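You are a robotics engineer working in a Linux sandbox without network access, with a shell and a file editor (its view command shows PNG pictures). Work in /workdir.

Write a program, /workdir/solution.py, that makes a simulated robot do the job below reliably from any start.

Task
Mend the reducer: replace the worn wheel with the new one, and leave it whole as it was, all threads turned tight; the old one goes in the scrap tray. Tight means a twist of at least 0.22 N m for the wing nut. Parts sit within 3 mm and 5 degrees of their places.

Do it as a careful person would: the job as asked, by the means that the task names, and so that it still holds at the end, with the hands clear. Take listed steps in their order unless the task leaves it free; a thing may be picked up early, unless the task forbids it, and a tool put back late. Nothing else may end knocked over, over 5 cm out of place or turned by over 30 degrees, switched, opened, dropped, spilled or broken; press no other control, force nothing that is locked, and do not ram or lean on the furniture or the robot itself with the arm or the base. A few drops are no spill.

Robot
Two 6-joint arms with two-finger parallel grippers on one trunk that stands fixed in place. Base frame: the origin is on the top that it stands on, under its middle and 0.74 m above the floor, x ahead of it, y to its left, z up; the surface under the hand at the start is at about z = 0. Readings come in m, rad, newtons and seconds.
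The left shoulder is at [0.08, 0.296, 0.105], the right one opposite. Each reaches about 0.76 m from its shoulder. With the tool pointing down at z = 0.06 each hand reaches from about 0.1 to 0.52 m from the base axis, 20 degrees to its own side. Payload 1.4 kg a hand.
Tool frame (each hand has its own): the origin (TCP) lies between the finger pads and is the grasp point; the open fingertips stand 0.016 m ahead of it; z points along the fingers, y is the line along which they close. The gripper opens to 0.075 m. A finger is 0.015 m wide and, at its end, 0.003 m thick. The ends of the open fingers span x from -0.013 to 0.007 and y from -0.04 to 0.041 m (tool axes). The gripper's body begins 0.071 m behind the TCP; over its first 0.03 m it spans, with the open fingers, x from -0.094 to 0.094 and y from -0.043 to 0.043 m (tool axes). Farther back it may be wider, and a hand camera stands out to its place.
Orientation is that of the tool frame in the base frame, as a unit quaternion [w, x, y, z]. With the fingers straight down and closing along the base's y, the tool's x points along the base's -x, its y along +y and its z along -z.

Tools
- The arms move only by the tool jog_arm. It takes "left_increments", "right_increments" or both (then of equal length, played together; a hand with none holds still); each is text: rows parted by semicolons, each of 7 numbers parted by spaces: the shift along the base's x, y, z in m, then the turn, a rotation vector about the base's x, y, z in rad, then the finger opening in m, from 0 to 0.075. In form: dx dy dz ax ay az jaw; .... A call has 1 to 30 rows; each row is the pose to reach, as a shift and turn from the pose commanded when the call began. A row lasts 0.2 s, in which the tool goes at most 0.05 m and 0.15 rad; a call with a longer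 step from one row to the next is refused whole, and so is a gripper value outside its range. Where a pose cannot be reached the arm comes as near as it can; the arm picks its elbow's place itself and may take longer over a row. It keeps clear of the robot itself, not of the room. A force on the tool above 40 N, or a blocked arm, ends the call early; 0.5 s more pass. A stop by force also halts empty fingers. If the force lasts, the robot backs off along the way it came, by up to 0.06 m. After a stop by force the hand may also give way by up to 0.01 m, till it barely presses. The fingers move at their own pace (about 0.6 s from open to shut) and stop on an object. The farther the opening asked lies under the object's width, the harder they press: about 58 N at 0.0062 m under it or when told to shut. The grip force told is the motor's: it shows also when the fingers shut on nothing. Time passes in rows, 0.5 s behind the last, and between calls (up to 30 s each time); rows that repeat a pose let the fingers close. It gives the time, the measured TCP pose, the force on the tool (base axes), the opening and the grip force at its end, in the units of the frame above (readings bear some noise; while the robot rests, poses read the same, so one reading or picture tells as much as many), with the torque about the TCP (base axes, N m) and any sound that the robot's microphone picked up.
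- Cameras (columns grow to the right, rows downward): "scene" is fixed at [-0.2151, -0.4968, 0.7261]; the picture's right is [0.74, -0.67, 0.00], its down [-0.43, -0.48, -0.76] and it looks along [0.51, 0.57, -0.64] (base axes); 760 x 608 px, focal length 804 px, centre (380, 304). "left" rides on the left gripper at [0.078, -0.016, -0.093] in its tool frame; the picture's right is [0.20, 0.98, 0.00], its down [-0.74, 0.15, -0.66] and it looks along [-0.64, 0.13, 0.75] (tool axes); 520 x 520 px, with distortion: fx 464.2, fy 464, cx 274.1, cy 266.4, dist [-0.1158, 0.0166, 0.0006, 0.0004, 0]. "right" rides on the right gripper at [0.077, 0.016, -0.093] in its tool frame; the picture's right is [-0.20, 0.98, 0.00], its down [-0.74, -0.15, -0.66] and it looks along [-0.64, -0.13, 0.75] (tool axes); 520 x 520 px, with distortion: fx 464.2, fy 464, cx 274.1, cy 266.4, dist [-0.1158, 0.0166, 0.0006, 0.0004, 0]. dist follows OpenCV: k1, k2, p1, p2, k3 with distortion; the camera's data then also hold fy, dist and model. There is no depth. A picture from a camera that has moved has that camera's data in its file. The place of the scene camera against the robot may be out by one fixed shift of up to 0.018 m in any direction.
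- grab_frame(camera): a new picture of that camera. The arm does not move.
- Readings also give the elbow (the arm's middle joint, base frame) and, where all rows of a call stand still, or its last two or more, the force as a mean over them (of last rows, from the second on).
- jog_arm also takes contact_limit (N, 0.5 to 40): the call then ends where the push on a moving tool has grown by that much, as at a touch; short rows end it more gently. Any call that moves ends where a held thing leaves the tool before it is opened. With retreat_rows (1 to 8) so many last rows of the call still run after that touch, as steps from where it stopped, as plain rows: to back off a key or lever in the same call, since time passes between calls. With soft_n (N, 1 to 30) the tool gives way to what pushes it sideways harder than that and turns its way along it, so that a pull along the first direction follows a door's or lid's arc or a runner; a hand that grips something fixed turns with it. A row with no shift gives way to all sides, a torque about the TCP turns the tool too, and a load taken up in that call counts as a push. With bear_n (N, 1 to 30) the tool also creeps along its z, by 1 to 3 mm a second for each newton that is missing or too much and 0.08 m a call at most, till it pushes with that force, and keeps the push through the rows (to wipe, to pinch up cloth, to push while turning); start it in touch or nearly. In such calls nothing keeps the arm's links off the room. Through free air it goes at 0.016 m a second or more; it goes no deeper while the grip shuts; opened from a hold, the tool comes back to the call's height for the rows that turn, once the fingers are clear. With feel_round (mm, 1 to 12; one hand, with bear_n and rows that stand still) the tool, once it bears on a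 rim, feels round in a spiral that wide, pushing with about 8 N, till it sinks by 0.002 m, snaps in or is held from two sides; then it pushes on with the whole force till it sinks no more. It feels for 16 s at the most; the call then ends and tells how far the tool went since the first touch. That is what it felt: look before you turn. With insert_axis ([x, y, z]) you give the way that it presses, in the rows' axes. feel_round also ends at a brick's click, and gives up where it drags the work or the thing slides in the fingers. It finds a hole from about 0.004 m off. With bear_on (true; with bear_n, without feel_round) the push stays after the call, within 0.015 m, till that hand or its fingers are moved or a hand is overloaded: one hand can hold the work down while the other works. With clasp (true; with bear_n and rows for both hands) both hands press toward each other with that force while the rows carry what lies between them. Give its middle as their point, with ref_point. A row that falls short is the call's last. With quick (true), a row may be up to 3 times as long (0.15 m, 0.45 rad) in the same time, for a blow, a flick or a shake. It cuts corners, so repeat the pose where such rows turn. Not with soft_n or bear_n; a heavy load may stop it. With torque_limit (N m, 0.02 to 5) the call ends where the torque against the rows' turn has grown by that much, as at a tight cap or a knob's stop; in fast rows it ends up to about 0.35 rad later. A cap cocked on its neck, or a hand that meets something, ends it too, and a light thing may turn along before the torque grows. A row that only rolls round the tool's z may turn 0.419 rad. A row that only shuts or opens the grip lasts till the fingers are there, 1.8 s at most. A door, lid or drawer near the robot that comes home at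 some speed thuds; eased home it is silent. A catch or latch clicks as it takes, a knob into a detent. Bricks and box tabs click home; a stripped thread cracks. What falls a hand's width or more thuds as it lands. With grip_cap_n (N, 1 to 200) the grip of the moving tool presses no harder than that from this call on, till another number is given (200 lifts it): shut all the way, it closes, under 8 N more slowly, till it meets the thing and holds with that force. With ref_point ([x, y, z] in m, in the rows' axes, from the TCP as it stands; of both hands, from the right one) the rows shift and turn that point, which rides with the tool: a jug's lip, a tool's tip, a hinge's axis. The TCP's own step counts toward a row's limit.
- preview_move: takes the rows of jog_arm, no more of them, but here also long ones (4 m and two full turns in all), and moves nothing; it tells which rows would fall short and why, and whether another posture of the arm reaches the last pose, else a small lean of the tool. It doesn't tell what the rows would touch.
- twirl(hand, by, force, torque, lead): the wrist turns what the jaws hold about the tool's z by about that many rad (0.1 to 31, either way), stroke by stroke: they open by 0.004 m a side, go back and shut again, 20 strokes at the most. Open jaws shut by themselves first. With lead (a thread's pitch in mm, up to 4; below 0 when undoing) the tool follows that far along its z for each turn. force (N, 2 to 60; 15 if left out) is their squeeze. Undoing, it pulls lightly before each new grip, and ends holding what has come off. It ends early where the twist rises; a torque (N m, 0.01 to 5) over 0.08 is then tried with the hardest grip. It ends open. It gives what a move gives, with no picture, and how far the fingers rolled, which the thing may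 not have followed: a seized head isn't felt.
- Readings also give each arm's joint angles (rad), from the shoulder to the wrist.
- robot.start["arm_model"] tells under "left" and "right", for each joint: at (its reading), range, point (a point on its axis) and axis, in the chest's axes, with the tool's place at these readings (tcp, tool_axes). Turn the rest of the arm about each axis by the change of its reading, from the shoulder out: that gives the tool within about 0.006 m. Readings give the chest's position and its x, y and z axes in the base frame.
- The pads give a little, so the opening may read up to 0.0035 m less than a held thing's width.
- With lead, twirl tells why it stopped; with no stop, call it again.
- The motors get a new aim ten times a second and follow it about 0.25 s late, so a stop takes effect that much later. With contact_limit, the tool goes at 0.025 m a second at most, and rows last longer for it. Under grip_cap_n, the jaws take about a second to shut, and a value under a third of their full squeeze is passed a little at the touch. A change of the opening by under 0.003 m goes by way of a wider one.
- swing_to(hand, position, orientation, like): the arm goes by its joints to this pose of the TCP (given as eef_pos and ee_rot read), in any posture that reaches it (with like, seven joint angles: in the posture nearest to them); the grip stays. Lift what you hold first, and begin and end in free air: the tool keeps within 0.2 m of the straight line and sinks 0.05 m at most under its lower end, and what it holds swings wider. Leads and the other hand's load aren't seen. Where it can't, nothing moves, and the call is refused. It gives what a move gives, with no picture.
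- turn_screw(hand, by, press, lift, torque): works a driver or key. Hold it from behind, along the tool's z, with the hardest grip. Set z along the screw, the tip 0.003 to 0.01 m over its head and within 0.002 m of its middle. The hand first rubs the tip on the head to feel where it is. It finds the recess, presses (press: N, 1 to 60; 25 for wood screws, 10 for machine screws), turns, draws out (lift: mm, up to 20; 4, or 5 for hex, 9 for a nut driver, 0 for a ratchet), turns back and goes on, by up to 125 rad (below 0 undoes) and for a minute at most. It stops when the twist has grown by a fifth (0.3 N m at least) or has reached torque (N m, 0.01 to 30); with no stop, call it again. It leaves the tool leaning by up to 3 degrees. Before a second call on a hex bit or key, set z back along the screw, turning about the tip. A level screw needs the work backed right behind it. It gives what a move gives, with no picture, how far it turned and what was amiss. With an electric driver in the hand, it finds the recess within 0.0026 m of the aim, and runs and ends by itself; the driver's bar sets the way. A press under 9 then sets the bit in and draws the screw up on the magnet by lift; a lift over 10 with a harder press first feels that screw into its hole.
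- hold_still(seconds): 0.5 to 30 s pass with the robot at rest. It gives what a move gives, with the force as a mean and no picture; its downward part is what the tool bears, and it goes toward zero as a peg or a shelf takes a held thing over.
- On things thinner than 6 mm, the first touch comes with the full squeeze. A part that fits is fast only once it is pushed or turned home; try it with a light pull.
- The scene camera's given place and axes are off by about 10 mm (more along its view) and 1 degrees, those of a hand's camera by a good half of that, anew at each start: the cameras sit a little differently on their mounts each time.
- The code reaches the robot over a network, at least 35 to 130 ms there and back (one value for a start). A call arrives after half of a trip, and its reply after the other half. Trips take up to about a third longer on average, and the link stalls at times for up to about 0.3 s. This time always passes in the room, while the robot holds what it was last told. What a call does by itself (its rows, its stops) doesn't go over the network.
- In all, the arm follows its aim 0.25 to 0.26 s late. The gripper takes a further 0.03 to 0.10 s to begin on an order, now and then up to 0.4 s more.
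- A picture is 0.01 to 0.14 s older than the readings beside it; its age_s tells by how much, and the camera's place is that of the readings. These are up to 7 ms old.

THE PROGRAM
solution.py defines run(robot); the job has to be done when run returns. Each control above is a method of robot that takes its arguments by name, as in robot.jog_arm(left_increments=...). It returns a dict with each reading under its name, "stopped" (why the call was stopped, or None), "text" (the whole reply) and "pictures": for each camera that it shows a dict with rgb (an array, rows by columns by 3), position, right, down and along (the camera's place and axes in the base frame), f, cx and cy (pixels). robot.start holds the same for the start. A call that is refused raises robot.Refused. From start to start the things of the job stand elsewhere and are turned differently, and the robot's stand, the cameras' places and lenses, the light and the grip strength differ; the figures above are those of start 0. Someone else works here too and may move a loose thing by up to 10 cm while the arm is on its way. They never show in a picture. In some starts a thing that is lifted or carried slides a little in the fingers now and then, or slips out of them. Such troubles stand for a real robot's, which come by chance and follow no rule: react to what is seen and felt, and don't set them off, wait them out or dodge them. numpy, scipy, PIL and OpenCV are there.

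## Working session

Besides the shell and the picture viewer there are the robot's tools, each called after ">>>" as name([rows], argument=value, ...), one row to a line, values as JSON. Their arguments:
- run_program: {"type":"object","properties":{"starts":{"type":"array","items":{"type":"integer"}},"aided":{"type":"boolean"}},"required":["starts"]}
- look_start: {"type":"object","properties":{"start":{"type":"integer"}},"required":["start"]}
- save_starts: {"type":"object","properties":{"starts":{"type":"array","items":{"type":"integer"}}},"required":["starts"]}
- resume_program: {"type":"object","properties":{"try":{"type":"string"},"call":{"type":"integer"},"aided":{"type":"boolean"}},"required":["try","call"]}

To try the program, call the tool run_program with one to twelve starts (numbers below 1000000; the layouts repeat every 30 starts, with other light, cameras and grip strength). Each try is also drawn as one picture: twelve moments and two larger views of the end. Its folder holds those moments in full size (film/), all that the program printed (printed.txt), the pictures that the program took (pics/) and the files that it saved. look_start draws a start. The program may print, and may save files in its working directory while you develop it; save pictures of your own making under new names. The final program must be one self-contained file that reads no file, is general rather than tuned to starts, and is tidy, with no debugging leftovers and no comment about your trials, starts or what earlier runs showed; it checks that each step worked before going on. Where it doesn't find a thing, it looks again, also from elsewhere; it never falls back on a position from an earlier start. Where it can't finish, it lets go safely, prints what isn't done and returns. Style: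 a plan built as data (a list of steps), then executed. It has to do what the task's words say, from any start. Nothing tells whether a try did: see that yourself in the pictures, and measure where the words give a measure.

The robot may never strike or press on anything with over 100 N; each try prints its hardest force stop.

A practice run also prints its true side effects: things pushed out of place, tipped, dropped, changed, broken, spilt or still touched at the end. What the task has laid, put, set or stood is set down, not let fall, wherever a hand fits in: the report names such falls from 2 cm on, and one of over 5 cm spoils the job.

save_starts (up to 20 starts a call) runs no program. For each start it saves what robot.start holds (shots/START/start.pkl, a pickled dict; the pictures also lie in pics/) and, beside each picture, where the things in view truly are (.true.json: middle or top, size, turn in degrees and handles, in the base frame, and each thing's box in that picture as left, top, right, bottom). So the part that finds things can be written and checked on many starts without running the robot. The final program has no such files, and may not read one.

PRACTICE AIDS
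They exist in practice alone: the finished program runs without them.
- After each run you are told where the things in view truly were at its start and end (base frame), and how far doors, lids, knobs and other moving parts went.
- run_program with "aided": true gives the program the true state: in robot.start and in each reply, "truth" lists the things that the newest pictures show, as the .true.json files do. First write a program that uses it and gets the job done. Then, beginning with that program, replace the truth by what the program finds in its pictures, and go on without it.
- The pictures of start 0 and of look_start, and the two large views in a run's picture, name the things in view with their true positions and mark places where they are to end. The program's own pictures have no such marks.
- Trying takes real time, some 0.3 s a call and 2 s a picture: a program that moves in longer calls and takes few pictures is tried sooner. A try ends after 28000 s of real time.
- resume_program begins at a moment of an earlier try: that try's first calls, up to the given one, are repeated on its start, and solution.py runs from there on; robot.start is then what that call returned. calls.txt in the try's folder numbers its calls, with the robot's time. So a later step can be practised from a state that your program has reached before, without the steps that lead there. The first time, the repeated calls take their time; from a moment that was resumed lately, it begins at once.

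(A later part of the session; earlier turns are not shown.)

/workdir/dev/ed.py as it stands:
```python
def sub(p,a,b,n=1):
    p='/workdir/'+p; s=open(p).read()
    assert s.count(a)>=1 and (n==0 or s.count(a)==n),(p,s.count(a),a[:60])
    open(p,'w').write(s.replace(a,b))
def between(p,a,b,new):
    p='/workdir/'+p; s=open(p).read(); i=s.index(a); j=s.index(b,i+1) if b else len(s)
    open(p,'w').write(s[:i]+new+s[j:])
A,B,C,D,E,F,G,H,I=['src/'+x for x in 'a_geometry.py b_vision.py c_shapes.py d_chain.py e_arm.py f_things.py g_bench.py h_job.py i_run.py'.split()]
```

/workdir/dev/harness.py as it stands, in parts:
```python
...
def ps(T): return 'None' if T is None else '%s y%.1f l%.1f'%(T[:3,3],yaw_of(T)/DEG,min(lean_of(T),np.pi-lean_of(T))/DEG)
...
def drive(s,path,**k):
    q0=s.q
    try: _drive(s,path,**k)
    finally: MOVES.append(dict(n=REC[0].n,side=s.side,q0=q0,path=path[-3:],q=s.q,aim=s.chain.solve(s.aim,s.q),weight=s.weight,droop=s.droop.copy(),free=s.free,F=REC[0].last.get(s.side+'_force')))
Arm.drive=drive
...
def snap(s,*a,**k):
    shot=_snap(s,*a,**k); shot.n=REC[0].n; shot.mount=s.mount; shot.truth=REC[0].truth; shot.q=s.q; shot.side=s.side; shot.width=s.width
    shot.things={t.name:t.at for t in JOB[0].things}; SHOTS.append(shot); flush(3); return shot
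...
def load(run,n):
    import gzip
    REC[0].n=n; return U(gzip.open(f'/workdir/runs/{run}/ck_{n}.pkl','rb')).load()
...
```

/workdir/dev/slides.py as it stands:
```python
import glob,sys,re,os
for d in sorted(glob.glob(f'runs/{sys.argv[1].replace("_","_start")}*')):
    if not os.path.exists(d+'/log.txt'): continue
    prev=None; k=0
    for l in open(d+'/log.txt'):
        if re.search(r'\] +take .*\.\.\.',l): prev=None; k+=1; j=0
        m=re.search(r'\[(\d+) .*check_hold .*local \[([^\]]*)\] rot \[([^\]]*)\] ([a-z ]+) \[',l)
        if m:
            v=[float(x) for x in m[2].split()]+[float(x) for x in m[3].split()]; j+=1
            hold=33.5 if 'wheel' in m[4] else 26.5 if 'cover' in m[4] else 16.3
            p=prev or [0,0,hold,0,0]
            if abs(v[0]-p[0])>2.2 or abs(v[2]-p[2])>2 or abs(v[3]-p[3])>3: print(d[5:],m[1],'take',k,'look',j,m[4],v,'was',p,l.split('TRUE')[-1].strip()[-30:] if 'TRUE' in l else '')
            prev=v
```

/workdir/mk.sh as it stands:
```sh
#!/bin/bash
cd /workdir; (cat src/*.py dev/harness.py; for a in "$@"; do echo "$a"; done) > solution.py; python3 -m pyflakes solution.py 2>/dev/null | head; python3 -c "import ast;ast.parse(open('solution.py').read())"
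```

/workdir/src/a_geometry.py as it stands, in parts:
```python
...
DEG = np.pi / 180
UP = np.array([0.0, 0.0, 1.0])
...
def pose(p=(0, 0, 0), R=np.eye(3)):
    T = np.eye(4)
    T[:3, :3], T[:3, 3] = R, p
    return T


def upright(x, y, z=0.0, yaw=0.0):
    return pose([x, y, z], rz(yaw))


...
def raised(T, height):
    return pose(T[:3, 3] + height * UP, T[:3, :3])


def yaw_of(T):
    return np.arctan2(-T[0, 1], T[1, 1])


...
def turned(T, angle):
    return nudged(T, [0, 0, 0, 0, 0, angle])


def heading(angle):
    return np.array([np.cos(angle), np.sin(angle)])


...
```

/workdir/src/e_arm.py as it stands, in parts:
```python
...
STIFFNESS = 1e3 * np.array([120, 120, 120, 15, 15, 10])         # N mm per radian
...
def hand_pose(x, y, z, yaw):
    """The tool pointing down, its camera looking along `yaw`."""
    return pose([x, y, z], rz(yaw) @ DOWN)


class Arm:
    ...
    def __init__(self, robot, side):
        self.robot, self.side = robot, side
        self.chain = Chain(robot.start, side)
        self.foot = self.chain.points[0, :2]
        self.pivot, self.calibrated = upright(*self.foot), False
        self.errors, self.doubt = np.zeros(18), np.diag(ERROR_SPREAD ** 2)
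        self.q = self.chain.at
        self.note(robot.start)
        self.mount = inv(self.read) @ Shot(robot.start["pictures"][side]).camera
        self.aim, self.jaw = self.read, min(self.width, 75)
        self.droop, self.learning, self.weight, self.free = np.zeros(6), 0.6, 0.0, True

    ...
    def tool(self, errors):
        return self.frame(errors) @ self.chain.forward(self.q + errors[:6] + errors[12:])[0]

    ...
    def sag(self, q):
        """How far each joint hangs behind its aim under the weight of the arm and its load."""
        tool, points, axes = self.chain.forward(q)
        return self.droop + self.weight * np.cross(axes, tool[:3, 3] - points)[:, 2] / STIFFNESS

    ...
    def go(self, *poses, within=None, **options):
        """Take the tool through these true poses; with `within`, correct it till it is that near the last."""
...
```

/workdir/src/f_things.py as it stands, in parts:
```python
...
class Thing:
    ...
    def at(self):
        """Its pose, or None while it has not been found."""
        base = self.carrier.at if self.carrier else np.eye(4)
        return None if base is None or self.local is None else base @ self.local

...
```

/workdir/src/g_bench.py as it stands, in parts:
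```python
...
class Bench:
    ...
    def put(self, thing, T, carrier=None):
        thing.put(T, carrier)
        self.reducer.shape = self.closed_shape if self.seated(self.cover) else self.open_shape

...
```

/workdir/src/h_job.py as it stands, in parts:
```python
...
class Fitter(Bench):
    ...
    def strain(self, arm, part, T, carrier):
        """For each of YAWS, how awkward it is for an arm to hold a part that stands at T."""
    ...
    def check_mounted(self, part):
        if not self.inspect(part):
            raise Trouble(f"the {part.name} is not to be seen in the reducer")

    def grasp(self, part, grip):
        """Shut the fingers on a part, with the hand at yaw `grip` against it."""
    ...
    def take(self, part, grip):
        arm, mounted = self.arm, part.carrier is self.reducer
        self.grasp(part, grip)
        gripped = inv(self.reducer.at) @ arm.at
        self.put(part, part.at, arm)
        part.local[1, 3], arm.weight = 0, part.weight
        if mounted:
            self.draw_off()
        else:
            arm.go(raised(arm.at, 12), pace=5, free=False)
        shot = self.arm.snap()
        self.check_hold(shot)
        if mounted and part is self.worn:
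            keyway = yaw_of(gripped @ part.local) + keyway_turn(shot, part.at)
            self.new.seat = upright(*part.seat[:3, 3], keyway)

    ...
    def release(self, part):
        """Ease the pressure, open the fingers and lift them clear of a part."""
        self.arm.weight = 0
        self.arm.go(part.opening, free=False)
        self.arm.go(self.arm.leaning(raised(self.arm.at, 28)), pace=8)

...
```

>>> run_program(starts=[63,64,68,69,70,71,73,77,78,84,87,89], aided=true)

```text
start 63: the program ran to its end; ended at 200 s after 164 calls; force stops 0; side effects: none; picture: runs/024_start63/film.png
truly, at the start (base frame, m): keyed shaft middle [0.17, 0.15, 0.047], turned -180.0 degrees; new wheel middle [0.247, 0.01, 0.016], turned 159.0 degrees; side cover middle [0.17, 0.15, 0.061], turned -90.0 degrees; wing nut middle [0.13, 0.19, 0.069], turned -90.0 degrees; wing nut middle [0.21, 0.11, 0.069], turned -90.0 degrees; scrap tray top [0.225, -0.121, 0.004], turned -98.0 degrees; reducer housing middle [0.177, 0.14, 0.036], turned -90.0 degrees; leaflet middle [0.456, 0.088, 0.133], turned -87.0 degrees; scrap tray middle [0.225, -0.121, 0.018], turned -98.0 degrees
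truly, at the end (base frame, m): keyed shaft middle [0.17, 0.15, 0.047], turned -180.0 degrees; new wheel middle [0.247, 0.01, 0.016], turned 159.0 degrees; side cover middle [0.17, 0.15, 0.061], turned -90.0 degrees; wing nut middle [0.13, 0.19, 0.069], turned -90.0 degrees; wing nut middle [0.21, 0.11, 0.069], turned -90.0 degrees; scrap tray top [0.225, -0.121, 0.004], turned -98.0 degrees; reducer housing middle [0.177, 0.141, 0.036], turned -90.0 degrees; scrap tray middle [0.225, -0.121, 0.018], turned -98.0 degrees; leaflet middle [0.456, 0.088, 0.133], turned -87.0 degrees
make room to turn the wing nuts: the reducer does not turn
take off the first wing nut: the first wing nut is not to be seen in the reducer
take off the first wing nut: the first wing nut is not to be seen in the reducer
take off the first wing nut: the first wing nut is not to be seen in the reducer
take off the first wing nut: the first wing nut is not to be seen in the reducer
take off the first wing nut: the first wing nut is not to be seen in the reducer
GAVE UP
end: call 164, 200 s (real 407)

start 64: the program ran to its end; ended at 722 s after 522 calls; force stops 0; side effects: none; picture: runs/024_start64/film.png
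truly, at the start (base frame, m): keyed shaft middle [0.22, -0.15, 0.047], turned -180.0 degrees; new wheel middle [0.051, -0.132, 0.016], turned -146.0 degrees; side cover middle [0.22, -0.15, 0.061], turned -90.0 degrees; wing nut middle [0.18, -0.11, 0.069], turned -90.0 degrees; wing nut middle [0.26, -0.19, 0.069], turned -90.0 degrees; leaflet middle [0.462, -0.235, 0.133], turned -89.0 degrees; reducer housing middle [0.227, -0.16, 0.036], turned -90.0 degrees; scrap tray middle [0.114, -0.508, 0.018], turned -87.0 degrees
truly, at the end (base frame, m): keyed shaft middle [0.22, -0.15, 0.047], turned -180.0 degrees; side cover middle [0.22, -0.15, 0.061], turned -90.0 degrees; wing nut middle [0.18, -0.11, 0.069], turned 14.0 degrees; wing nut middle [0.26, -0.19, 0.069], turned -15.0 degrees; worn wheel middle [0.114, -0.507, 0.02], turned 73.0 degrees; reducer housing middle [0.227, -0.16, 0.036], turned -90.0 degrees; scrap tray middle [0.114, -0.508, 0.018], turned -87.0 degrees; leaflet middle [0.462, -0.235, 0.133], turned -89.0 degrees
end: call 522, 722 s (real 1481)

start 68: the program ran to its end; ended at 762 s after 502 calls; force stops 0; side effects: none; picture: runs/024_start68/film.png
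truly, at the start (base frame, m): keyed shaft middle [0.22, -0.15, 0.047], turned -180.0 degrees; new wheel middle [0.318, -0.002, 0.016], turned -90.0 degrees; side cover middle [0.22, -0.15, 0.061], turned -90.0 degrees; wing nut middle [0.18, -0.11, 0.069], turned -90.0 degrees; wing nut middle [0.26, -0.19, 0.069], turned -90.0 degrees; scrap tray top [0.189, -0.511, 0.004], turned -103.0 degrees; reducer housing middle [0.227, -0.16, 0.036], turned -90.0 degrees; leaflet middle [0.544, -0.083, 0.133], turned -93.0 degrees; scrap tray middle [0.189, -0.511, 0.018], turned -103.0 degrees
truly, at the end (base frame, m): keyed shaft middle [0.22, -0.15, 0.047], turned 180.0 degrees; side cover middle [0.22, -0.15, 0.061], turned -90.0 degrees; wing nut middle [0.18, -0.11, 0.069], turned 12.0 degrees; wing nut middle [0.26, -0.19, 0.069], turned 167.0 degrees; worn wheel middle [0.187, -0.511, 0.02], turned 77.0 degrees; reducer housing middle [0.227, -0.16, 0.036], turned -90.0 degrees; scrap tray middle [0.189, -0.511, 0.018], turned -103.0 degrees; leaflet middle [0.544, -0.083, 0.133], turned -93.0 degrees
end: call 502, 762 s (real 1511)

start 69: the program ran to its end; ended at 756 s after 515 calls; force stops 0; side effects: none; picture: runs/024_start69/film.png
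truly, at the start (base frame, m): keyed shaft middle [0.22, 0.15, 0.047], turned -180.0 degrees; new wheel middle [0.098, 0.16, 0.016], turned 131.0 degrees; side cover middle [0.22, 0.15, 0.061], turned -90.0 degrees; wing nut middle [0.18, 0.19, 0.069], turned -90.0 degrees; wing nut middle [0.26, 0.11, 0.069], turned -90.0 degrees; scrap tray top [0.177, -0.079, 0.004], turned 141.0 degrees; leaflet middle [0.503, 0.209, 0.133], turned -104.0 degrees; reducer housing middle [0.227, 0.14, 0.036], turned -90.0 degrees; scrap tray middle [0.177, -0.079, 0.018], turned 141.0 degrees
truly, at the end (base frame, m): keyed shaft middle [0.22, 0.15, 0.047], turned 180.0 degrees; side cover middle [0.219, 0.15, 0.061], turned -90.0 degrees; wing nut middle [0.18, 0.19, 0.069], turned 94.0 degrees; wing nut middle [0.26, 0.11, 0.069], turned -87.0 degrees; worn wheel middle [0.176, -0.081, 0.02], turned 151.0 degrees; scrap tray top [0.177, -0.079, 0.004], turned 141.0 degrees; reducer housing middle [0.227, 0.14, 0.036], turned -90.0 degrees; scrap tray middle [0.177, -0.079, 0.018], turned 141.0 degrees; leaflet middle [0.503, 0.209, 0.133], turned -104.0 degrees
end: call 515, 756 s (real 1487)

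start 70: the program ran to its end; ended at 747 s after 521 calls; force stops 0; side effects: none; picture: runs/024_start70/film.png
truly, at the start (base frame, m): keyed shaft middle [0.22, 0.15, 0.047], turned -180.0 degrees; new wheel middle [0.199, 0.012, 0.016], turned 126.0 degrees; side cover middle [0.22, 0.15, 0.061], turned -90.0 degrees; wing nut middle [0.18, 0.19, 0.069], turned -90.0 degrees; wing nut middle [0.26, 0.11, 0.069], turned -90.0 degrees; scrap tray top [0.336, -0.199, 0.004], turned -123.0 degrees; scrap tray middle [0.336, -0.199, 0.018], turned -123.0 degrees; reducer housing middle [0.227, 0.14, 0.036], turned -90.0 degrees; leaflet middle [0.465, 0.17, 0.133], turned -100.0 degrees
truly, at the end (base frame, m): keyed shaft middle [0.22, 0.15, 0.047], turned 180.0 degrees; side cover middle [0.22, 0.15, 0.061], turned -90.0 degrees; wing nut middle [0.18, 0.19, 0.069], turned 93.0 degrees; wing nut middle [0.26, 0.11, 0.069], turned -85.0 degrees; worn wheel middle [0.338, -0.202, 0.02], turned 77.0 degrees; scrap tray middle [0.336, -0.199, 0.018], turned -123.0 degrees; reducer housing middle [0.227, 0.14, 0.036], turned -90.0 degrees; leaflet middle [0.465, 0.17, 0.133], turned -100.0 degrees
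end: call 521, 747 s (real 1531)

start 71: the program ran to its end; ended at 190 s after 158 calls; force stops 0; side effects: none; picture: runs/024_start71/film.png
truly, at the start (base frame, m): keyed shaft middle [0.17, 0.2, 0.047], turned -180.0 degrees; new wheel middle [0.141, 0.01, 0.016], turned -69.0 degrees; side cover middle [0.17, 0.2, 0.061], turned -90.0 degrees; wing nut middle [0.13, 0.24, 0.069], turned -90.0 degrees; wing nut middle [0.21, 0.16, 0.069], turned -90.0 degrees; scrap tray top [0.289, -0.135, 0.004], turned -74.0 degrees; leaflet middle [0.406, 0.234, 0.133], turned -100.0 degrees; reducer housing middle [0.177, 0.19, 0.036], turned -90.0 degrees; scrap tray middle [0.289, -0.135, 0.018], turned -74.0 degrees
truly, at the end (base frame, m): keyed shaft middle [0.17, 0.2, 0.047], turned -180.0 degrees; new wheel middle [0.141, 0.01, 0.016], turned -69.0 degrees; side cover middle [0.17, 0.2, 0.061], turned -90.0 degrees; wing nut middle [0.13, 0.24, 0.069], turned -90.0 degrees; wing nut middle [0.21, 0.16, 0.069], turned -90.0 degrees; scrap tray top [0.289, -0.135, 0.004], turned -74.0 degrees; leaflet middle [0.406, 0.234, 0.133], turned -100.0 degrees; reducer housing middle [0.177, 0.19, 0.036], turned -90.0 degrees; scrap tray middle [0.289, -0.135, 0.018], turned -74.0 degrees
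make room to turn the wing nuts: the reducer does not turn
take off the first wing nut: the first wing nut is not to be seen in the reducer
take off the first wing nut: the first wing nut is not to be seen in the reducer
take off the first wing nut: the first wing nut is not to be seen in the reducer
take off the first wing nut: the first wing nut is not to be seen in the reducer
take off the first wing nut: the first wing nut is not to be seen in the reducer
GAVE UP
end: call 158, 190 s (real 388)

start 73: the program ran to its end; ended at 856 s after 600 calls; force stops 0; side effects: none; picture: runs/024_start73/film.png
truly, at the start (base frame, m): keyed shaft middle [0.22, 0.05, 0.047], turned -180.0 degrees; new wheel middle [0.256, -0.101, 0.016], turned 32.0 degrees; side cover middle [0.22, 0.05, 0.061], turned -90.0 degrees; wing nut middle [0.18, 0.09, 0.069], turned -90.0 degrees; wing nut middle [0.26, 0.01, 0.069], turned -90.0 degrees; scrap tray top [0.309, -0.249, 0.004], turned -89.0 degrees; scrap tray middle [0.309, -0.249, 0.018], turned -89.0 degrees; leaflet middle [0.473, 0.137, 0.133], turned -81.0 degrees; reducer housing middle [0.227, 0.04, 0.036], turned -90.0 degrees
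truly, at the end (base frame, m): keyed shaft middle [0.22, 0.05, 0.047], turned 180.0 degrees; side cover middle [0.22, 0.05, 0.061], turned -90.0 degrees; wing nut middle [0.18, 0.09, 0.069], turned 71.0 degrees; wing nut middle [0.26, 0.01, 0.069], turned 69.0 degrees; worn wheel middle [0.312, -0.25, 0.02], turned 91.0 degrees; scrap tray top [0.309, -0.249, 0.004], turned -89.0 degrees; scrap tray middle [0.309, -0.249, 0.018], turned -89.0 degrees; leaflet middle [0.473, 0.137, 0.133], turned -81.0 degrees; reducer housing middle [0.227, 0.04, 0.036], turned -90.0 degrees
end: call 600, 856 s (real 1773)

start 77: the program ran to its end; ended at 716 s after 488 calls; force stops 0; side effects: none; picture: runs/024_start77/film.png
truly, at the start (base frame, m): keyed shaft middle [0.22, -0.15, 0.047], turned -180.0 degrees; new wheel middle [0.162, -0.023, 0.016], turned 53.0 degrees; side cover middle [0.22, -0.15, 0.061], turned -90.0 degrees; wing nut middle [0.18, -0.11, 0.069], turned -90.0 degrees; wing nut middle [0.26, -0.19, 0.069], turned -90.0 degrees; scrap tray top [0.185, -0.517, 0.004], turned -123.0 degrees; leaflet middle [0.514, -0.207, 0.133], turned -86.0 degrees; reducer housing middle [0.227, -0.16, 0.036], turned -90.0 degrees; scrap tray middle [0.185, -0.517, 0.018], turned -123.0 degrees
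truly, at the end (base frame, m): keyed shaft middle [0.22, -0.15, 0.047], turned 180.0 degrees; side cover middle [0.22, -0.15, 0.061], turned -90.0 degrees; wing nut middle [0.18, -0.11, 0.069], turned 15.0 degrees; wing nut middle [0.26, -0.19, 0.069], turned -17.0 degrees; worn wheel middle [0.184, -0.515, 0.02], turned 77.0 degrees; scrap tray middle [0.185, -0.517, 0.018], turned -123.0 degrees; reducer housing middle [0.227, -0.16, 0.036], turned -90.0 degrees; leaflet middle [0.514, -0.207, 0.133], turned -86.0 degrees
end: call 488, 716 s (real 1424)

start 78: the program ran to its end; ended at 842 s after 589 calls; force stops 0; side effects: none; picture: runs/024_start78/film.png
truly, at the start (base frame, m): keyed shaft middle [0.22, 0.05, 0.047], turned -180.0 degrees; new wheel middle [0.2, -0.091, 0.016], turned 124.0 degrees; side cover middle [0.22, 0.05, 0.061], turned -90.0 degrees; wing nut middle [0.18, 0.09, 0.069], turned -90.0 degrees; wing nut middle [0.26, 0.01, 0.069], turned -90.0 degrees; scrap tray top [0.304, -0.261, 0.004], turned -82.0 degrees; scrap tray middle [0.304, -0.261, 0.018], turned -82.0 degrees; leaflet middle [0.545, 0.126, 0.133], turned -88.0 degrees; reducer housing middle [0.227, 0.04, 0.036], turned -90.0 degrees
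truly, at the end (base frame, m): keyed shaft middle [0.22, 0.05, 0.047], turned -180.0 degrees; side cover middle [0.22, 0.05, 0.061], turned -90.0 degrees; wing nut middle [0.18, 0.09, 0.069], turned 75.0 degrees; wing nut middle [0.26, 0.01, 0.069], turned 79.0 degrees; worn wheel middle [0.303, -0.265, 0.02], turned 98.0 degrees; scrap tray top [0.304, -0.261, 0.004], turned -82.0 degrees; scrap tray middle [0.304, -0.261, 0.018], turned -82.0 degrees; reducer housing middle [0.227, 0.04, 0.036], turned -90.0 degrees; leaflet middle [0.545, 0.126, 0.133], turned -88.0 degrees
end: call 589, 842 s (real 1649)

start 84: the program ran to its end; ended at 779 s after 529 calls; force stops 0; side effects: none; picture: runs/024_start84/film.png
truly, at the start (base frame, m): keyed shaft middle [0.22, 0.15, 0.047], turned -180.0 degrees; new wheel middle [0.141, -0.003, 0.016], turned 110.0 degrees; side cover middle [0.22, 0.15, 0.061], turned -90.0 degrees; wing nut middle [0.18, 0.19, 0.069], turned -90.0 degrees; wing nut middle [0.26, 0.11, 0.069], turned -90.0 degrees; reducer housing middle [0.227, 0.14, 0.036], turned -90.0 degrees; leaflet middle [0.431, 0.116, 0.133], turned -89.0 degrees; scrap tray middle [0.214, -0.205, 0.018], turned -106.0 degrees
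truly, at the end (base frame, m): keyed shaft middle [0.22, 0.15, 0.047], turned 180.0 degrees; side cover middle [0.22, 0.15, 0.061], turned -90.0 degrees; wing nut middle [0.18, 0.19, 0.069], turned 90.0 degrees; wing nut middle [0.26, 0.11, 0.069], turned -84.0 degrees; scrap tray middle [0.214, -0.205, 0.018], turned -106.0 degrees; reducer housing middle [0.227, 0.14, 0.036], turned -90.0 degrees; leaflet middle [0.431, 0.116, 0.133], turned -89.0 degrees
end: call 529, 779 s (real 1604)

start 87: the program ran to its end; ended at 757 s after 531 calls; force stops 0; side effects: none; picture: runs/024_start87/film.png
truly, at the start (base frame, m): keyed shaft middle [0.22, 0.15, 0.047], turned -180.0 degrees; new wheel middle [0.19, 0.298, 0.016], turned 60.0 degrees; side cover middle [0.22, 0.15, 0.061], turned -90.0 degrees; wing nut middle [0.18, 0.19, 0.069], turned -90.0 degrees; wing nut middle [0.26, 0.11, 0.069], turned -90.0 degrees; scrap tray top [0.311, -0.212, 0.004], turned -53.0 degrees; scrap tray middle [0.311, -0.212, 0.018], turned -53.0 degrees; leaflet middle [0.545, 0.107, 0.133], turned -91.0 degrees; reducer housing middle [0.227, 0.14, 0.036], turned -90.0 degrees
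truly, at the end (base frame, m): keyed shaft middle [0.22, 0.15, 0.047], turned 180.0 degrees; side cover middle [0.22, 0.15, 0.061], turned -90.0 degrees; wing nut middle [0.18, 0.19, 0.069], turned 101.0 degrees; wing nut middle [0.26, 0.11, 0.069], turned -82.0 degrees; worn wheel middle [0.305, -0.22, 0.02], turned 97.0 degrees; scrap tray top [0.311, -0.212, 0.004], turned -53.0 degrees; scrap tray middle [0.311, -0.212, 0.018], turned -53.0 degrees; reducer housing middle [0.227, 0.14, 0.036], turned -90.0 degrees; leaflet middle [0.545, 0.107, 0.133], turned -91.0 degrees
end: call 531, 757 s (real 1462)

start 89: the program ran to its end; ended at 821 s after 564 calls; force stops 0; side effects: none; picture: runs/024_start89/film.png
truly, at the start (base frame, m): keyed shaft middle [0.22, 0.15, 0.047], turned -180.0 degrees; new wheel middle [0.31, -0.026, 0.016], turned 51.0 degrees; side cover middle [0.22, 0.15, 0.061], turned -90.0 degrees; wing nut middle [0.18, 0.19, 0.069], turned -90.0 degrees; wing nut middle [0.26, 0.11, 0.069], turned -90.0 degrees; scrap tray top [0.357, -0.187, 0.004], turned -61.0 degrees; leaflet middle [0.488, 0.201, 0.133], turned -91.0 degrees; scrap tray middle [0.357, -0.187, 0.018], turned -61.0 degrees; reducer housing middle [0.227, 0.14, 0.036], turned -90.0 degrees
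truly, at the end (base frame, m): keyed shaft middle [0.22, 0.15, 0.047], turned 180.0 degrees; side cover middle [0.22, 0.15, 0.061], turned -90.0 degrees; wing nut middle [0.18, 0.19, 0.069], turned 93.0 degrees; wing nut middle [0.26, 0.11, 0.069], turned -84.0 degrees; worn wheel middle [0.359, -0.19, 0.02], turned 78.0 degrees; scrap tray top [0.357, -0.187, 0.004], turned -61.0 degrees; reducer housing middle [0.227, 0.14, 0.036], turned -90.0 degrees; scrap tray middle [0.357, -0.187, 0.018], turned -61.0 degrees; leaflet middle [0.488, 0.201, 0.133], turned -91.0 degrees
end: call 564, 821 s (real 1661)
```

```bash
cd /workdir && sed -n '/===== 4/,/TROUBLE/p' runs/024_start63/log.txt | cut -c1-210 | head -24;  sed -n '/===== 4/,/swivel/p' runs/024_start71/log.txt | cut -c1-210; python3 dev/moved.py 024; python3 dev/slides.py 024; grep -h '! jog' runs/024_*/log.txt | cut -c1-200
```

```text
[60 73s] ===== 4 make room to turn the wing nuts
[61 77s] travel  right hand [ 227.2 -343.1  144.9] y-14.4 l0.4 w 74.8 calls 1
[62 80s] travel  left hand [142.4 171.8 117.5] y-56.0 l0.3 w 74.8 calls 1
[63 80s] sight True sc 0.88 n199 reducer [156.9 154.6   0. ] y1.2 l0.0 TRUE [170 150 4] y-180.0 l0
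[63 80s] on_peg True sc 0.81/0.81/0.81 n193 cover [156.9 154.6  48. ] y1.2 l0.0 TRUE [170 150 48] y-90.0 l0
[64 80s]  ! preview_move: left hand would fall short: row 15, 17, 18, 19, 20, 21, 22, 23, 24, 25, 26, 27, 28, 29 (row 15: the arm would meet the robot's body; short by 0.001 m and 0.175 rad; no clear posture re
[64 80s] stroke_for  first wing nut [116.1 193.8  58. ] y1.2 l0.0
[64 80s] swivel  -1.27 ...
[66 82s]   travel  left hand [155.6 155.4 105.6] y-44.0 l0.0 w 55.7 calls 1
[67 82s]   sight True sc 0.89 n195 reducer [156.8 154.6   0. ] y1.2 l0.0 TRUE [170 150 4] y-180.0 l0
[72 86s]   sight True sc 0.86 n193 reducer [156.7 154.6   0. ] y1.1 l0.0 TRUE [170 150 4] y-180.0 l0
[74 89s]  grasp  left hand [157.3 154.5  75.4] y-43.8 l0.2 w 37.1 calls 9 cover [156.7 154.6  48. ] y1.2 l0.0
[79 102s]  travel  left hand [145.1 171.5 117.8] y-56.7 l0.3 w 75.1 calls 1
[80 102s]  sight False sc 0.46 n213 reducer [156.5 154.9   0. ] y-72.9 l0.0 TRUE [170 150 4] y180.0 l0
[80 102s]  sight True sc 0.79/0.79/0.79 n214 reducer [157.2 155.1   0. ] y-88.9 l0.0 TRUE [170 150 4] y180.0 l0
[80 102s]  on_peg True sc 0.71/0.71/0.71 n210 cover [157.2 155.1  47.9] y-89.0 l0.0 TRUE [170 150 48] y-90.0 l0
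[82 105s]   travel  left hand [157.1 154.7 106.5] y-43.9 l0.2 w 56.0 calls 1
[83 105s]   sight True sc 0.80 n177 reducer [156.8 154.8   0. ] y-88.9 l0.0 TRUE [170 150 4] y180.0 l0
[85 106s]   sight True sc 0.76 n176 reducer [156.7 154.7   0. ] y-89.0 l0.0 TRUE [170 150 4] y180.0 l0
[87 109s]  grasp  left hand [156.5 155.1  74.2] y-43.7 l0.3 w 37.4 calls 6 cover [156.7 154.7  47.9] y-89.0 l0.0
[91 116s]  travel  left hand [145.7 173.2 118.4] y-56.1 l0.3 w 75.1 calls 1
[92 116s]  sight False sc 0.44 n212 reducer [157.3 154.3   0. ] y-74.5 l0.0 TRUE [170 150 4] y180.0 l0
[92 116s]  sight True sc 0.80/0.80/0.80 n216 reducer [156.7 154.8   0. ] y-88.9 l0.0 TRUE [170 150 4] y180.0 l0
[92 116s]  on_peg True sc 0.72/0.72/0.72 n212 cover [156.7 154.8  47.9] y-88.9 l0.0 TRUE [170 150 48] y-90.0 l0
[56 67s] ===== 4 make room to turn the wing nuts
[57 70s] travel  right hand [ 231.  -344.7  143.9] y-14.5 l0.6 w 75.0 calls 1
[58 73s] travel  left hand [165.4 192.2 117.6] y-45.0 l0.2 w 75.0 calls 1
[59 73s] sight True sc 0.90 n204 reducer [160.6 199.5   0. ] y0.1 l0.0 TRUE [170 200 4] y-180.0 l0
[59 73s] on_peg True sc 0.82/0.83/0.83 n203 cover [160.6 199.5  48. ] y0.1 l0.0 TRUE [170 200 48] y-90.0 l0
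[60 73s]  ! preview_move: left hand would fall short: row 3, 4, 7, 8, 9, 10, 11, 12, 13, 14, 15, 16, 17, 18, 19, 20, 21, 22, 23, 24, 25, 26, 27, 28 (row 3: the arm would meet the robot's body; short by 0.031 m 
[60 73s] stroke_for  first wing nut [120.6 239.4  58. ] y0.1 l0.0
[60 73s] swivel  -1.30 ...
runs/024_start63 
runs/024_start64 
runs/024_start68 
runs/024_start69 
runs/024_start70 
runs/024_start71 
runs/024_start73 
runs/024_start77 
runs/024_start78 
runs/024_start84 
runs/024_start87 
runs/024_start89 
024_start69 192 take 3 look 2 cover [-0.8, 0.0, 29.2, 0.5, 0.1] was [-0.7, 0.1, 25.6, 0.3, 0.1] [308 365 7] y-29.0 l0
024_start70 263 take 6 look 2 worn wheel [-0.4, -0.1, 38.7, -0.6, 0.2] was [0.1, -0.0, 33.2, 0.6, 0.1] [338 -202 8] y78.0 l1
024_start77 227 take 5 look 2 worn wheel [-1.3, -0.1, 39.7, 1.0, 0.1] was [-0.8, -0.1, 33.1, 0.1, 0.1] [185 -514 7] y77.0 l0
024_start77 318 take 8 look 2 cover [-1.8, -0.2, 28.9, 1.6, 0.1] was [0.3, -0.1, 26.3, 0.3, 0.2] [222 -146 101] y-93.0 l2
024_start87 193 take 3 look 2 cover [-0.5, 0.0, 28.5, 1.0, 0.1] was [-0.8, -0.0, 25.7, 0.3, 0.0] [310 375 7] y-25.0 l0
```

```bash
cd /workdir && cat > /tmp/x.py <<'E'
def main(robot):
    job,k0=load('024_start63',60); JOB[0]=job
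    cover,reducer=job.cover,job.reducer
    job.check_mounted(cover); arm=job.arm
    def rep(tag): print(tag,ps(arm.at),'F',np.array(robot.last['left_force']),'M %.2f w %.1f'%(arm.twist,arm.width))
    job.grasp(cover,-np.pi/4); start=arm.at; rep('grip')
    for z in (3,6,9,12,15,18):
        arm.go(raised(start,z),pace=4,free=False); rep('up %d'%z)
        if arm.at[2,3]>start[2,3]+2.5: break
        arm.go(*[turned(raised(start,z),-t) for t in np.arange(0,0.41,0.04)],free=False); rep(' turn')
        arm.snap(); print([(t['centre'],t['yaw'],t['tilt']) for t in robot.truth if t['name']=='side cover'])
        arm.go(*[turned(raised(start,z),-t) for t in np.arange(0.4,-0.01,-0.04)],free=False); rep(' back')
    arm.snap(); print([(t['centre'],t['yaw'],t['tilt']) for t in robot.truth if t['name']=='side cover'])
    arm.go(start,pace=4,free=False); job.release(cover)
E
./mk.sh "$(cat /tmp/x.py)"
```

```text
(no output)
```

>>> resume_program(try="024_start63", call=60, aided=true)

```text
start 63: the program ran to its end; ended at 111 s after 27 calls; force stops 0; side effects: none; picture: runs/025_start63/film.png
truly, at the start (base frame, m): keyed shaft middle [0.17, 0.15, 0.047], turned -180.0 degrees; new wheel middle [0.247, 0.01, 0.016], turned 159.0 degrees; side cover middle [0.17, 0.15, 0.061], turned -90.0 degrees; wing nut middle [0.13, 0.19, 0.069], turned -90.0 degrees; wing nut middle [0.21, 0.11, 0.069], turned -90.0 degrees; scrap tray top [0.225, -0.121, 0.004], turned -98.0 degrees; reducer housing middle [0.177, 0.14, 0.036], turned -90.0 degrees; leaflet middle [0.456, 0.088, 0.133], turned -87.0 degrees; scrap tray middle [0.225, -0.121, 0.018], turned -98.0 degrees
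truly, at the end (base frame, m): keyed shaft middle [0.171, 0.149, 0.047], turned -179.0 degrees; new wheel middle [0.247, 0.01, 0.016], turned 159.0 degrees; side cover middle [0.171, 0.149, 0.061], turned -89.0 degrees; wing nut middle [0.13, 0.188, 0.069], turned -89.0 degrees; wing nut middle [0.212, 0.11, 0.069], turned -89.0 degrees; scrap tray top [0.225, -0.121, 0.004], turned -98.0 degrees; reducer housing middle [0.178, 0.14, 0.036], turned -89.0 degrees; scrap tray middle [0.225, -0.121, 0.018], turned -98.0 degrees; leaflet middle [0.456, 0.088, 0.133], turned -87.0 degrees
grip [156.8 154.4  73.4] y-43.9 l0.2 F [-0.4  0.6  0.5] M 0.04 w 37.4
up 3 [156.7 154.9  73.7] y-43.8 l0.3 F [-1.4  1.3 -5.5] M 0.06 w 37.4
 turn [156.4 154.4  74.2] y-62.0 l0.3 F [ 1.1  0.6 -0.8] M 0.63 w 37.4
[([0.17, 0.15, 0.061], -90.0, 0)]
 back [157.  154.6  74.4] y-49.7 l0.4 F [ 1.4 -1.9 -0.1] M -0.81 w 37.1
up 6 [157.5 155.2  74.9] y-49.2 l0.4 F [-0.7 -2.4 -8. ] M -0.83 w 37.1
 turn [156.9 154.3  75.3] y-61.9 l0.5 F [ 0.8 -0.2 -4.5] M 0.69 w 37.4
[([0.17, 0.15, 0.061], -90.0, 0)]
 back [157.3 155.   75.5] y-49.6 l0.4 F [ 0.1 -2.4 -2.4] M -0.84 w 37.1
up 9 [157.6 155.3  75.8] y-48.9 l0.5 F [ -2.1   1.6 -10.6] M -0.78 w 37.1
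 turn [156.4 154.7  76.4] y-62.0 l0.5 F [ 1.6 -0.3 -5.8] M 0.69 w 37.4
[([0.17, 0.15, 0.061], -89.0, 0)]
 back [157.3 154.8  76.8] y-49.4 l0.6 F [-1.  -0.9 -5.4] M -0.87 w 37.1
up 12 [157.7 154.8  77.2] y-48.3 l0.5 F [-3.4 -1.8 -9.9] M -0.65 w 37.1
[([0.171, 0.149, 0.061], -89.0, 0)]
```

```bash
cd /workdir && cat > /tmp/x.py <<'E'
def main(robot):
    job,k0=load('024_start63',60); JOB[0]=job
    cover,reducer=job.cover,job.reducer
    def rep(tag):
        arm.snap(); print(tag,ps(arm.at),'F',np.array(F),'M %.2f w %.1f'%(arm.twist,arm.width),[(t['centre'],t['yaw'],t['tilt']) for t in robot.truth if t['name']=='side cover'])
    for grip in (np.pi/4,-np.pi/4):
        job.check_mounted(cover); arm=job.arm
        job.grasp(cover,grip); start=arm.at; R0=reducer.at
        d=np.r_[heading(-0.9),0]
        for s in (10,20,30,45,60,30,15,0,-10):
            arm.go(pose(s*d)@start,pace=3,free=False); F=robot.last['left_force']; rep('to %d'%s)
        reducer.put(pose((arm.at-start)[:3,3]*[1,1,0])@R0); job.release(cover)
E
./mk.sh "$(cat /tmp/x.py)"
```

```text
(no output)
```

>>> resume_program(try="024_start63", call=60, aided=true)

```text
start 63: the program ran to its end; ended at 133 s after 58 calls; force stops 0; side effects: none; picture: runs/026_start63/film.png
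truly, at the start (base frame, m): keyed shaft middle [0.17, 0.15, 0.047], turned -180.0 degrees; new wheel middle [0.247, 0.01, 0.016], turned 159.0 degrees; side cover middle [0.17, 0.15, 0.061], turned -90.0 degrees; wing nut middle [0.13, 0.19, 0.069], turned -90.0 degrees; wing nut middle [0.21, 0.11, 0.069], turned -90.0 degrees; scrap tray top [0.225, -0.121, 0.004], turned -98.0 degrees; reducer housing middle [0.177, 0.14, 0.036], turned -90.0 degrees; leaflet middle [0.456, 0.088, 0.133], turned -87.0 degrees; scrap tray middle [0.225, -0.121, 0.018], turned -98.0 degrees
truly, at the end (base frame, m): keyed shaft middle [0.172, 0.149, 0.047], turned 178.0 degrees; new wheel middle [0.247, 0.01, 0.016], turned 159.0 degrees; side cover middle [0.172, 0.149, 0.061], turned -92.0 degrees; wing nut middle [0.134, 0.19, 0.069], turned -92.0 degrees; wing nut middle [0.211, 0.108, 0.069], turned -92.0 degrees; scrap tray top [0.225, -0.121, 0.004], turned -98.0 degrees; reducer housing middle [0.179, 0.14, 0.036], turned -92.0 degrees; scrap tray middle [0.225, -0.121, 0.018], turned -98.0 degrees; leaflet middle [0.456, 0.088, 0.133], turned -87.0 degrees
to 10 [157.6 154.2  74.3] y45.9 l1.5 F [-3.6  6.2 -0.3] M 0.18 w 37.4 [([0.17, 0.15, 0.061], -90.0, 0)]
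to 20 [158.8 152.8  75. ] y45.7 l3.3 F [-5.2  9.4  0.3] M 0.16 w 37.4 [([0.171, 0.149, 0.062], -90.0, 1)]
to 30 [159.6 152.2  75.4] y45.3 l4.8 F [-7.9 12.   0.6] M 0.26 w 37.7 [([0.171, 0.149, 0.062], -90.0, 1)]
to 45 [161.7 150.3  77.9] y45.0 l7.6 F [-7.8 13.9  4.8] M 0.25 w 38.0 [([0.172, 0.148, 0.065], -91.0, 3)]
to 60 [163.4 148.2  80.2] y44.6 l10.0 F [-8.4 16.7  4.9] M 0.30 w 38.3 [([0.174, 0.147, 0.067], -91.0, 4)]
to 30 [159.8 153.4  75.3] y44.3 l6.1 F [0.5 0.5 5.6] M -0.19 w 38.3 [([0.171, 0.15, 0.061], -91.0, 0)]
to 15 [159.3 154.4  75.5] y45.0 l3.0 F [1.4 0.7 4.9] M -0.14 w 37.4 [([0.171, 0.15, 0.061], -91.0, 0)]
to 0 [158.4 154.8  74.8] y46.2 l0.4 F [ 2.5 -4.   3.8] M -0.18 w 37.1 [([0.171, 0.15, 0.061], -91.0, 0)]
to -10 [156.8 156.   74.8] y46.5 l1.2 F [ 3.3 -6.1  1. ] M -0.09 w 37.4 [([0.171, 0.15, 0.061], -91.0, 0)]
to 10 [158.7 154.6  73.2] y-44.3 l2.2 F [-3.   5.3  1. ] M 0.02 w 37.4 [([0.171, 0.15, 0.061], -91.0, 0)]
to 20 [159.4 154.3  73.4] y-44.2 l4.4 F [-5.1  6.8  0.5] M 0.11 w 37.4 [([0.171, 0.15, 0.061], -91.0, 0)]
to 30 [159.7 153.5  73.7] y-44.3 l6.7 F [-5.1  7.5  0.9] M 0.02 w 37.4 [([0.171, 0.15, 0.061], -91.0, 0)]
to 45 [160.8 152.7  74.3] y-44.4 l9.9 F [-6.  10.5 -0.2] M 0.14 w 37.4 [([0.171, 0.15, 0.061], -91.0, 0)]
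to 60 [161.8 150.9  74.9] y-44.3 l13.2 F [-7.6 11.9 -1.9] M 0.08 w 37.1 [([0.172, 0.149, 0.062], -91.0, 1)]
to 30 [160.8 152.7  74.7] y-45.2 l6.5 F [0.5 0.9 0.3] M -0.11 w 37.1 [([0.172, 0.149, 0.061], -92.0, 0)]
to 15 [160.5 153.5  74.9] y-45.1 l3.4 F [ 1.6 -0.7  1.8] M -0.11 w 37.1 [([0.172, 0.149, 0.061], -92.0, 0)]
to 0 [159.6 154.5  74.9] y-44.9 l0.2 F [ 2.  -3.5  1. ] M -0.13 w 37.1 [([0.172, 0.149, 0.061], -92.0, 0)]
to -10 [157.8 155.8  75.2] y-44.8 l2.4 F [ 2.1 -3.8  2.1] M -0.15 w 37.1 [([0.172, 0.149, 0.061], -92.0, 0)]
```

```bash
cd /workdir && cat > /tmp/e.py <<'E'
exec(open('/workdir/dev/ed.py').read())
sub(E,"self.droop, self.learning, self.weight, self.free = np.zeros(6), 0.6, 0.0, True","self.droop, self.learning, self.load, self.free = np.zeros(6), 0.6, np.zeros(3), True")
sub(E,'''under the weight of the arm and its load."""''','''under the arm's weight and the force that it exerts."""''')
sub(E,"self.weight * np.cross(axes, tool[:3, 3] - points)[:, 2] / STIFFNESS","np.cross(axes, tool[:3, 3] - points) @ self.load / STIFFNESS")
sub(H,"part.local[1, 3], arm.weight = 0, part.weight","part.local[1, 3], arm.load = 0, part.weight * UP")
sub(H,"arm.weight = 0","arm.load = np.zeros(3)",2)
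sub('dev/harness.py',"weight=s.weight","weight=s.load[2]")
E
python3 /tmp/e.py; cat > /tmp/x.py <<'E'
def main(robot):
    job,k0=load('024_start63',60); JOB[0]=job
    for a in job.arms: a.load=np.zeros(3)
    cover,reducer=job.cover,job.reducer
    def rep(tag):
        F=robot.last['left_force']; arm.snap(); print(tag,ps(arm.at),'F',np.array(F),'w %.1f'%(arm.width),[(t['centre'],t['yaw'],t['tilt']) for t in robot.truth if t['name']=='side cover'][0])
    for grip,sg in ((np.pi/4,1),(-np.pi/4,-1)):
        job.check_mounted(cover); arm=job.arm
        job.grasp(cover,grip); start=arm.at; R0=reducer.at
        d=sg*np.r_[heading(-0.9),0]
        for f,s in ((0,0),(5,2),(8,4),(11,6),(14,8),(14,16),(14,24),(14,32)):
            arm.load=12*UP+f*d; arm.go(pose(s*d)@start,pace=3,free=False); rep('f %d to %d'%(f,s))
        arm.load=0*UP; arm.go(hand_pose(*arm.at[:2,3],start[2,3],yaw_of(start)),free=False,pace=4); rep('eased')
        reducer.put(pose((arm.at-start)[:3,3]*[1,1,0])@R0); job.release(cover)
E
./mk.sh "$(cat /tmp/x.py)"
```

```text
(no output)
```

>>> resume_program(try="024_start63", call=60, aided=true)

```text
start 63: the program ran to its end; ended at 137 s after 59 calls; force stops 0; side effects: none; picture: runs/027_start63/film.png
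truly, at the start (base frame, m): keyed shaft middle [0.17, 0.15, 0.047], turned -180.0 degrees; new wheel middle [0.247, 0.01, 0.016], turned 159.0 degrees; side cover middle [0.17, 0.15, 0.061], turned -90.0 degrees; wing nut middle [0.13, 0.19, 0.069], turned -90.0 degrees; wing nut middle [0.21, 0.11, 0.069], turned -90.0 degrees; scrap tray top [0.225, -0.121, 0.004], turned -98.0 degrees; reducer housing middle [0.177, 0.14, 0.036], turned -90.0 degrees; leaflet middle [0.456, 0.088, 0.133], turned -87.0 degrees; scrap tray middle [0.225, -0.121, 0.018], turned -98.0 degrees
truly, at the end (base frame, m): keyed shaft middle [0.172, 0.146, 0.047], turned -180.0 degrees; new wheel middle [0.247, 0.01, 0.016], turned 159.0 degrees; side cover middle [0.172, 0.146, 0.061], turned -90.0 degrees; wing nut middle [0.132, 0.185, 0.069], turned -90.0 degrees; wing nut middle [0.212, 0.106, 0.069], turned -90.0 degrees; scrap tray top [0.225, -0.121, 0.004], turned -98.0 degrees; reducer housing middle [0.179, 0.136, 0.036], turned -90.0 degrees; scrap tray middle [0.225, -0.121, 0.018], turned -98.0 degrees; leaflet middle [0.456, 0.088, 0.133], turned -87.0 degrees
f 0 to 0 [157.4 154.7  74.5] y46.2 l0.2 F [-1.4  0.9 -4.9] w 37.4 ([0.17, 0.15, 0.061], -90.0, 0)
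f 5 to 2 [158.3 153.4  74.4] y46.2 l0.4 F [-4.1  6.9 -8.6] w 37.4 ([0.17, 0.15, 0.061], -90.0, 0)
f 8 to 4 [159.5 153.   74.8] y46.3 l0.2 F [-6.4 10.1 -5.5] w 37.4 ([0.17, 0.15, 0.061], -90.0, 0)
f 11 to 6 [160.2 152.1  75.2] y46.4 l0.5 F [-7.7 11.8 -8.7] w 37.4 ([0.17, 0.149, 0.062], -90.0, 1)
f 14 to 8 [160.8 151.8  74.9] y46.5 l0.5 F [-7.9 11.4 -6.2] w 37.4 ([0.17, 0.149, 0.062], -90.0, 1)
f 14 to 16 [163.5 148.   75.7] y46.9 l1.1 F [-8.9 13.4 -6.2] w 37.4 ([0.173, 0.145, 0.062], -90.0, 1)
f 14 to 24 [172.2 136.7  75.2] y46.8 l0.4 F [-8.8 12.4 -8.9] w 37.1 ([0.181, 0.134, 0.061], -89.0, 0)
f 14 to 32 [177.6 129.8  75. ] y46.9 l0.5 F [-6.8  7.9 -6.3] w 37.4 ([0.187, 0.127, 0.061], -89.0, 0)
eased [175.1 132.   74.7] y46.4 l0.7 F [-3.7  2.  -2.1] w 37.1 ([0.187, 0.127, 0.061], -89.0, 0)
f 0 to 0 [173.1 132.2  75.1] y-43.0 l0.3 F [ 0.8 -1.1 -3. ] w 37.1 ([0.187, 0.127, 0.061], -89.0, 0)
f 5 to 2 [172.3 133.   75.5] y-42.9 l0.4 F [ 3.5 -4.2 -5.4] w 37.1 ([0.187, 0.127, 0.061], -89.0, 0)
f 8 to 4 [171.9 134.   75.6] y-42.9 l0.4 F [ 4.3 -8.  -5.8] w 37.1 ([0.187, 0.127, 0.061], -89.0, 0)
f 11 to 6 [170.8 134.2  75.5] y-43.0 l0.8 F [ 4.  -6.8 -8.4] w 37.1 ([0.187, 0.127, 0.061], -89.0, 0)
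f 14 to 8 [169.4 134.6  75.7] y-43.0 l1.0 F [  6.6 -11.   -7.5] w 37.1 ([0.186, 0.127, 0.061], -89.0, 0)
f 14 to 16 [165.  141.   75.6] y-42.8 l1.0 F [  6.5 -10.3  -5.8] w 37.1 ([0.182, 0.133, 0.061], -89.0, 0)
f 14 to 24 [159.8 147.1  75.9] y-42.8 l1.0 F [ 6.5 -9.9 -7.8] w 37.1 ([0.177, 0.139, 0.061], -90.0, 0)
f 14 to 32 [154.4 152.8  75.7] y-43.0 l1.2 F [  6.7 -10.5  -6.6] w 37.1 ([0.172, 0.146, 0.061], -90.0, 0)
eased [157.2 151.3  74.8] y-42.9 l0.8 F [-0.1  1.7 -0.2] w 37.1 ([0.172, 0.146, 0.061], -90.0, 0)
```

```bash
cd /workdir && cat > /tmp/x.py <<'E'
def main(robot):
    job,k0=load('024_start63',60); JOB[0]=job
    for a in job.arms: a.load=np.zeros(3)
    job.check_mounted(job.cover); arm=job.arm; nut=job.nuts[0]; print(arm.errors[:6]/DEG)
    for e in (0,5,-5):
        arm.errors[:]=0; arm.errors[3]=e*DEG
        for r in (110,120,130,140,150,160):
            T=upright(*arm.foot+r*heading(-50*DEG),58)
            s=job.strain(arm,nut,T,job.reducer)
            print(e,r,''.join('o' if np.isfinite(x) else '.' for x in np.roll(s,23)))
E
./mk.sh "$(cat /tmp/x.py)"; grep -h 'calibrate .*err' runs/024*/log.txt | cut -c1-120
```

```text
[24 29s] calibrate  left err [ 0.   0.5  0.4  2.1  3.4 -2.4] [ 0.   0.  -2.5] [ 0.4 -0.5  0. ]
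[58 70s]  calibrate  right err [ 0.4  0.2  0.4  1.3 -2.3  0.1] [-2.7  1.  -1.2] [0.  0.1 3. ]
[20 24s] calibrate  right err [-0.2  0.5 -0.2 -1.4 -2.   0.4] [ 0.   0.  -1.3] [-0.6 -0.1  0. ]
[22 28s] calibrate  right err [-0.2  0.4  0.2  0.9  3.3 -4.5] [ 0.   0.  -2.8] [-0.5 -1.   0. ]
[20 24s] calibrate  left err [-0.   0.  -0.8 -3.7 -1.   1. ] [ 0.   0.  -1.4] [0.2 0.1 0. ]
[54 67s]  calibrate  right err [-0.3  0.3  0.3  1.2  2.3 -0. ] [17.  -1.5 -1.1] [-0.1 -0.3  0.8]
[20 23s] calibrate  left err [-0.2  0.3 -0.2 -1.3 -1.3 -1.2] [ 0.   0.  -0.9] [ 0.3 -0.1  0. ]
[54 65s]  calibrate  right err [-0.6  0.7  0.7  2.4 -2.2  1. ] [  9.4 -10.2  -3. ] [-0.2  0.8 -1.3]
[20 23s] calibrate  left err [-0.1  0.2  0.4  0.9  1.   0.1] [ 0.   0.  -1.5] [ 0.3 -0.4  0. ]
[54 63s]  calibrate  right err [ 0.4  0.3  0.2 -1.6  1.  -0.2] [-7.8  1.1 -2.1] [ 0.  -1.2 -1.8]
[20 26s] calibrate  left err [-0.1  0.5  0.  -1.2 -0.9 -0.5] [ 0.   0.  -0.4] [ 0.6 -0.2  0. ]
[51 66s]  calibrate  right err [ 0.   0.3  0.5  2.7  1.4 -2.4] [10.9 -1.  -0.9] [-0.2 -0.4  0.9]
[20 24s] calibrate  right err [ 0.   0.  -0.2 -2.4  0.5  0. ] [ 0.   0.  -0.3] [-0.1 -0.3  0. ]
[20 27s] calibrate  left err [-0.3  0.3 -0.3 -2.3  1.5 -3.9] [0.  0.  0.4] [ 0.3 -0.   0. ]
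[51 67s]  calibrate  right err [ 0.1  0.1  0.1 -2.5  2.   0.5] [-1.4  6.1 -0.1] [-0.1 -0.   0.9]
[22 27s] calibrate  left err [ 0.1  0.2 -0.3 -0.9  1.8  0.1] [ 0.   0.  -1.1] [0.3 0.1 0. ]
[56 70s]  calibrate  right err [ 0.1  0.3  0.3 -1.   0.1 -2.7] [-0.2  2.7 -0.9] [-0.1 -0.4  0.1]
[20 24s] calibrate  left err [-0.1  0.1 -0.2 -1.9  0.2 -0.7] [ 0.   0.  -0.8] [ 0.4 -0.1  0. ]
[66 77s]  calibrate  right err [ 0.1  0.1  0.2 -0.7  0.7  0.1] [-2.8  1.9 -0.8] [0.  0.3 0.8]
[22 28s] calibrate  left err [ 0.  -0.2 -0.1 -0.8  0.6 -3. ] [ 0.   0.  -1.3] [-0.1 -0.5  0. ]
[53 67s]  calibrate  right err [-0.4  0.6  0.7  1.9 -1.   1.1] [12.7 -3.8 -1. ] [-0.3 -0.3  0.2]
```

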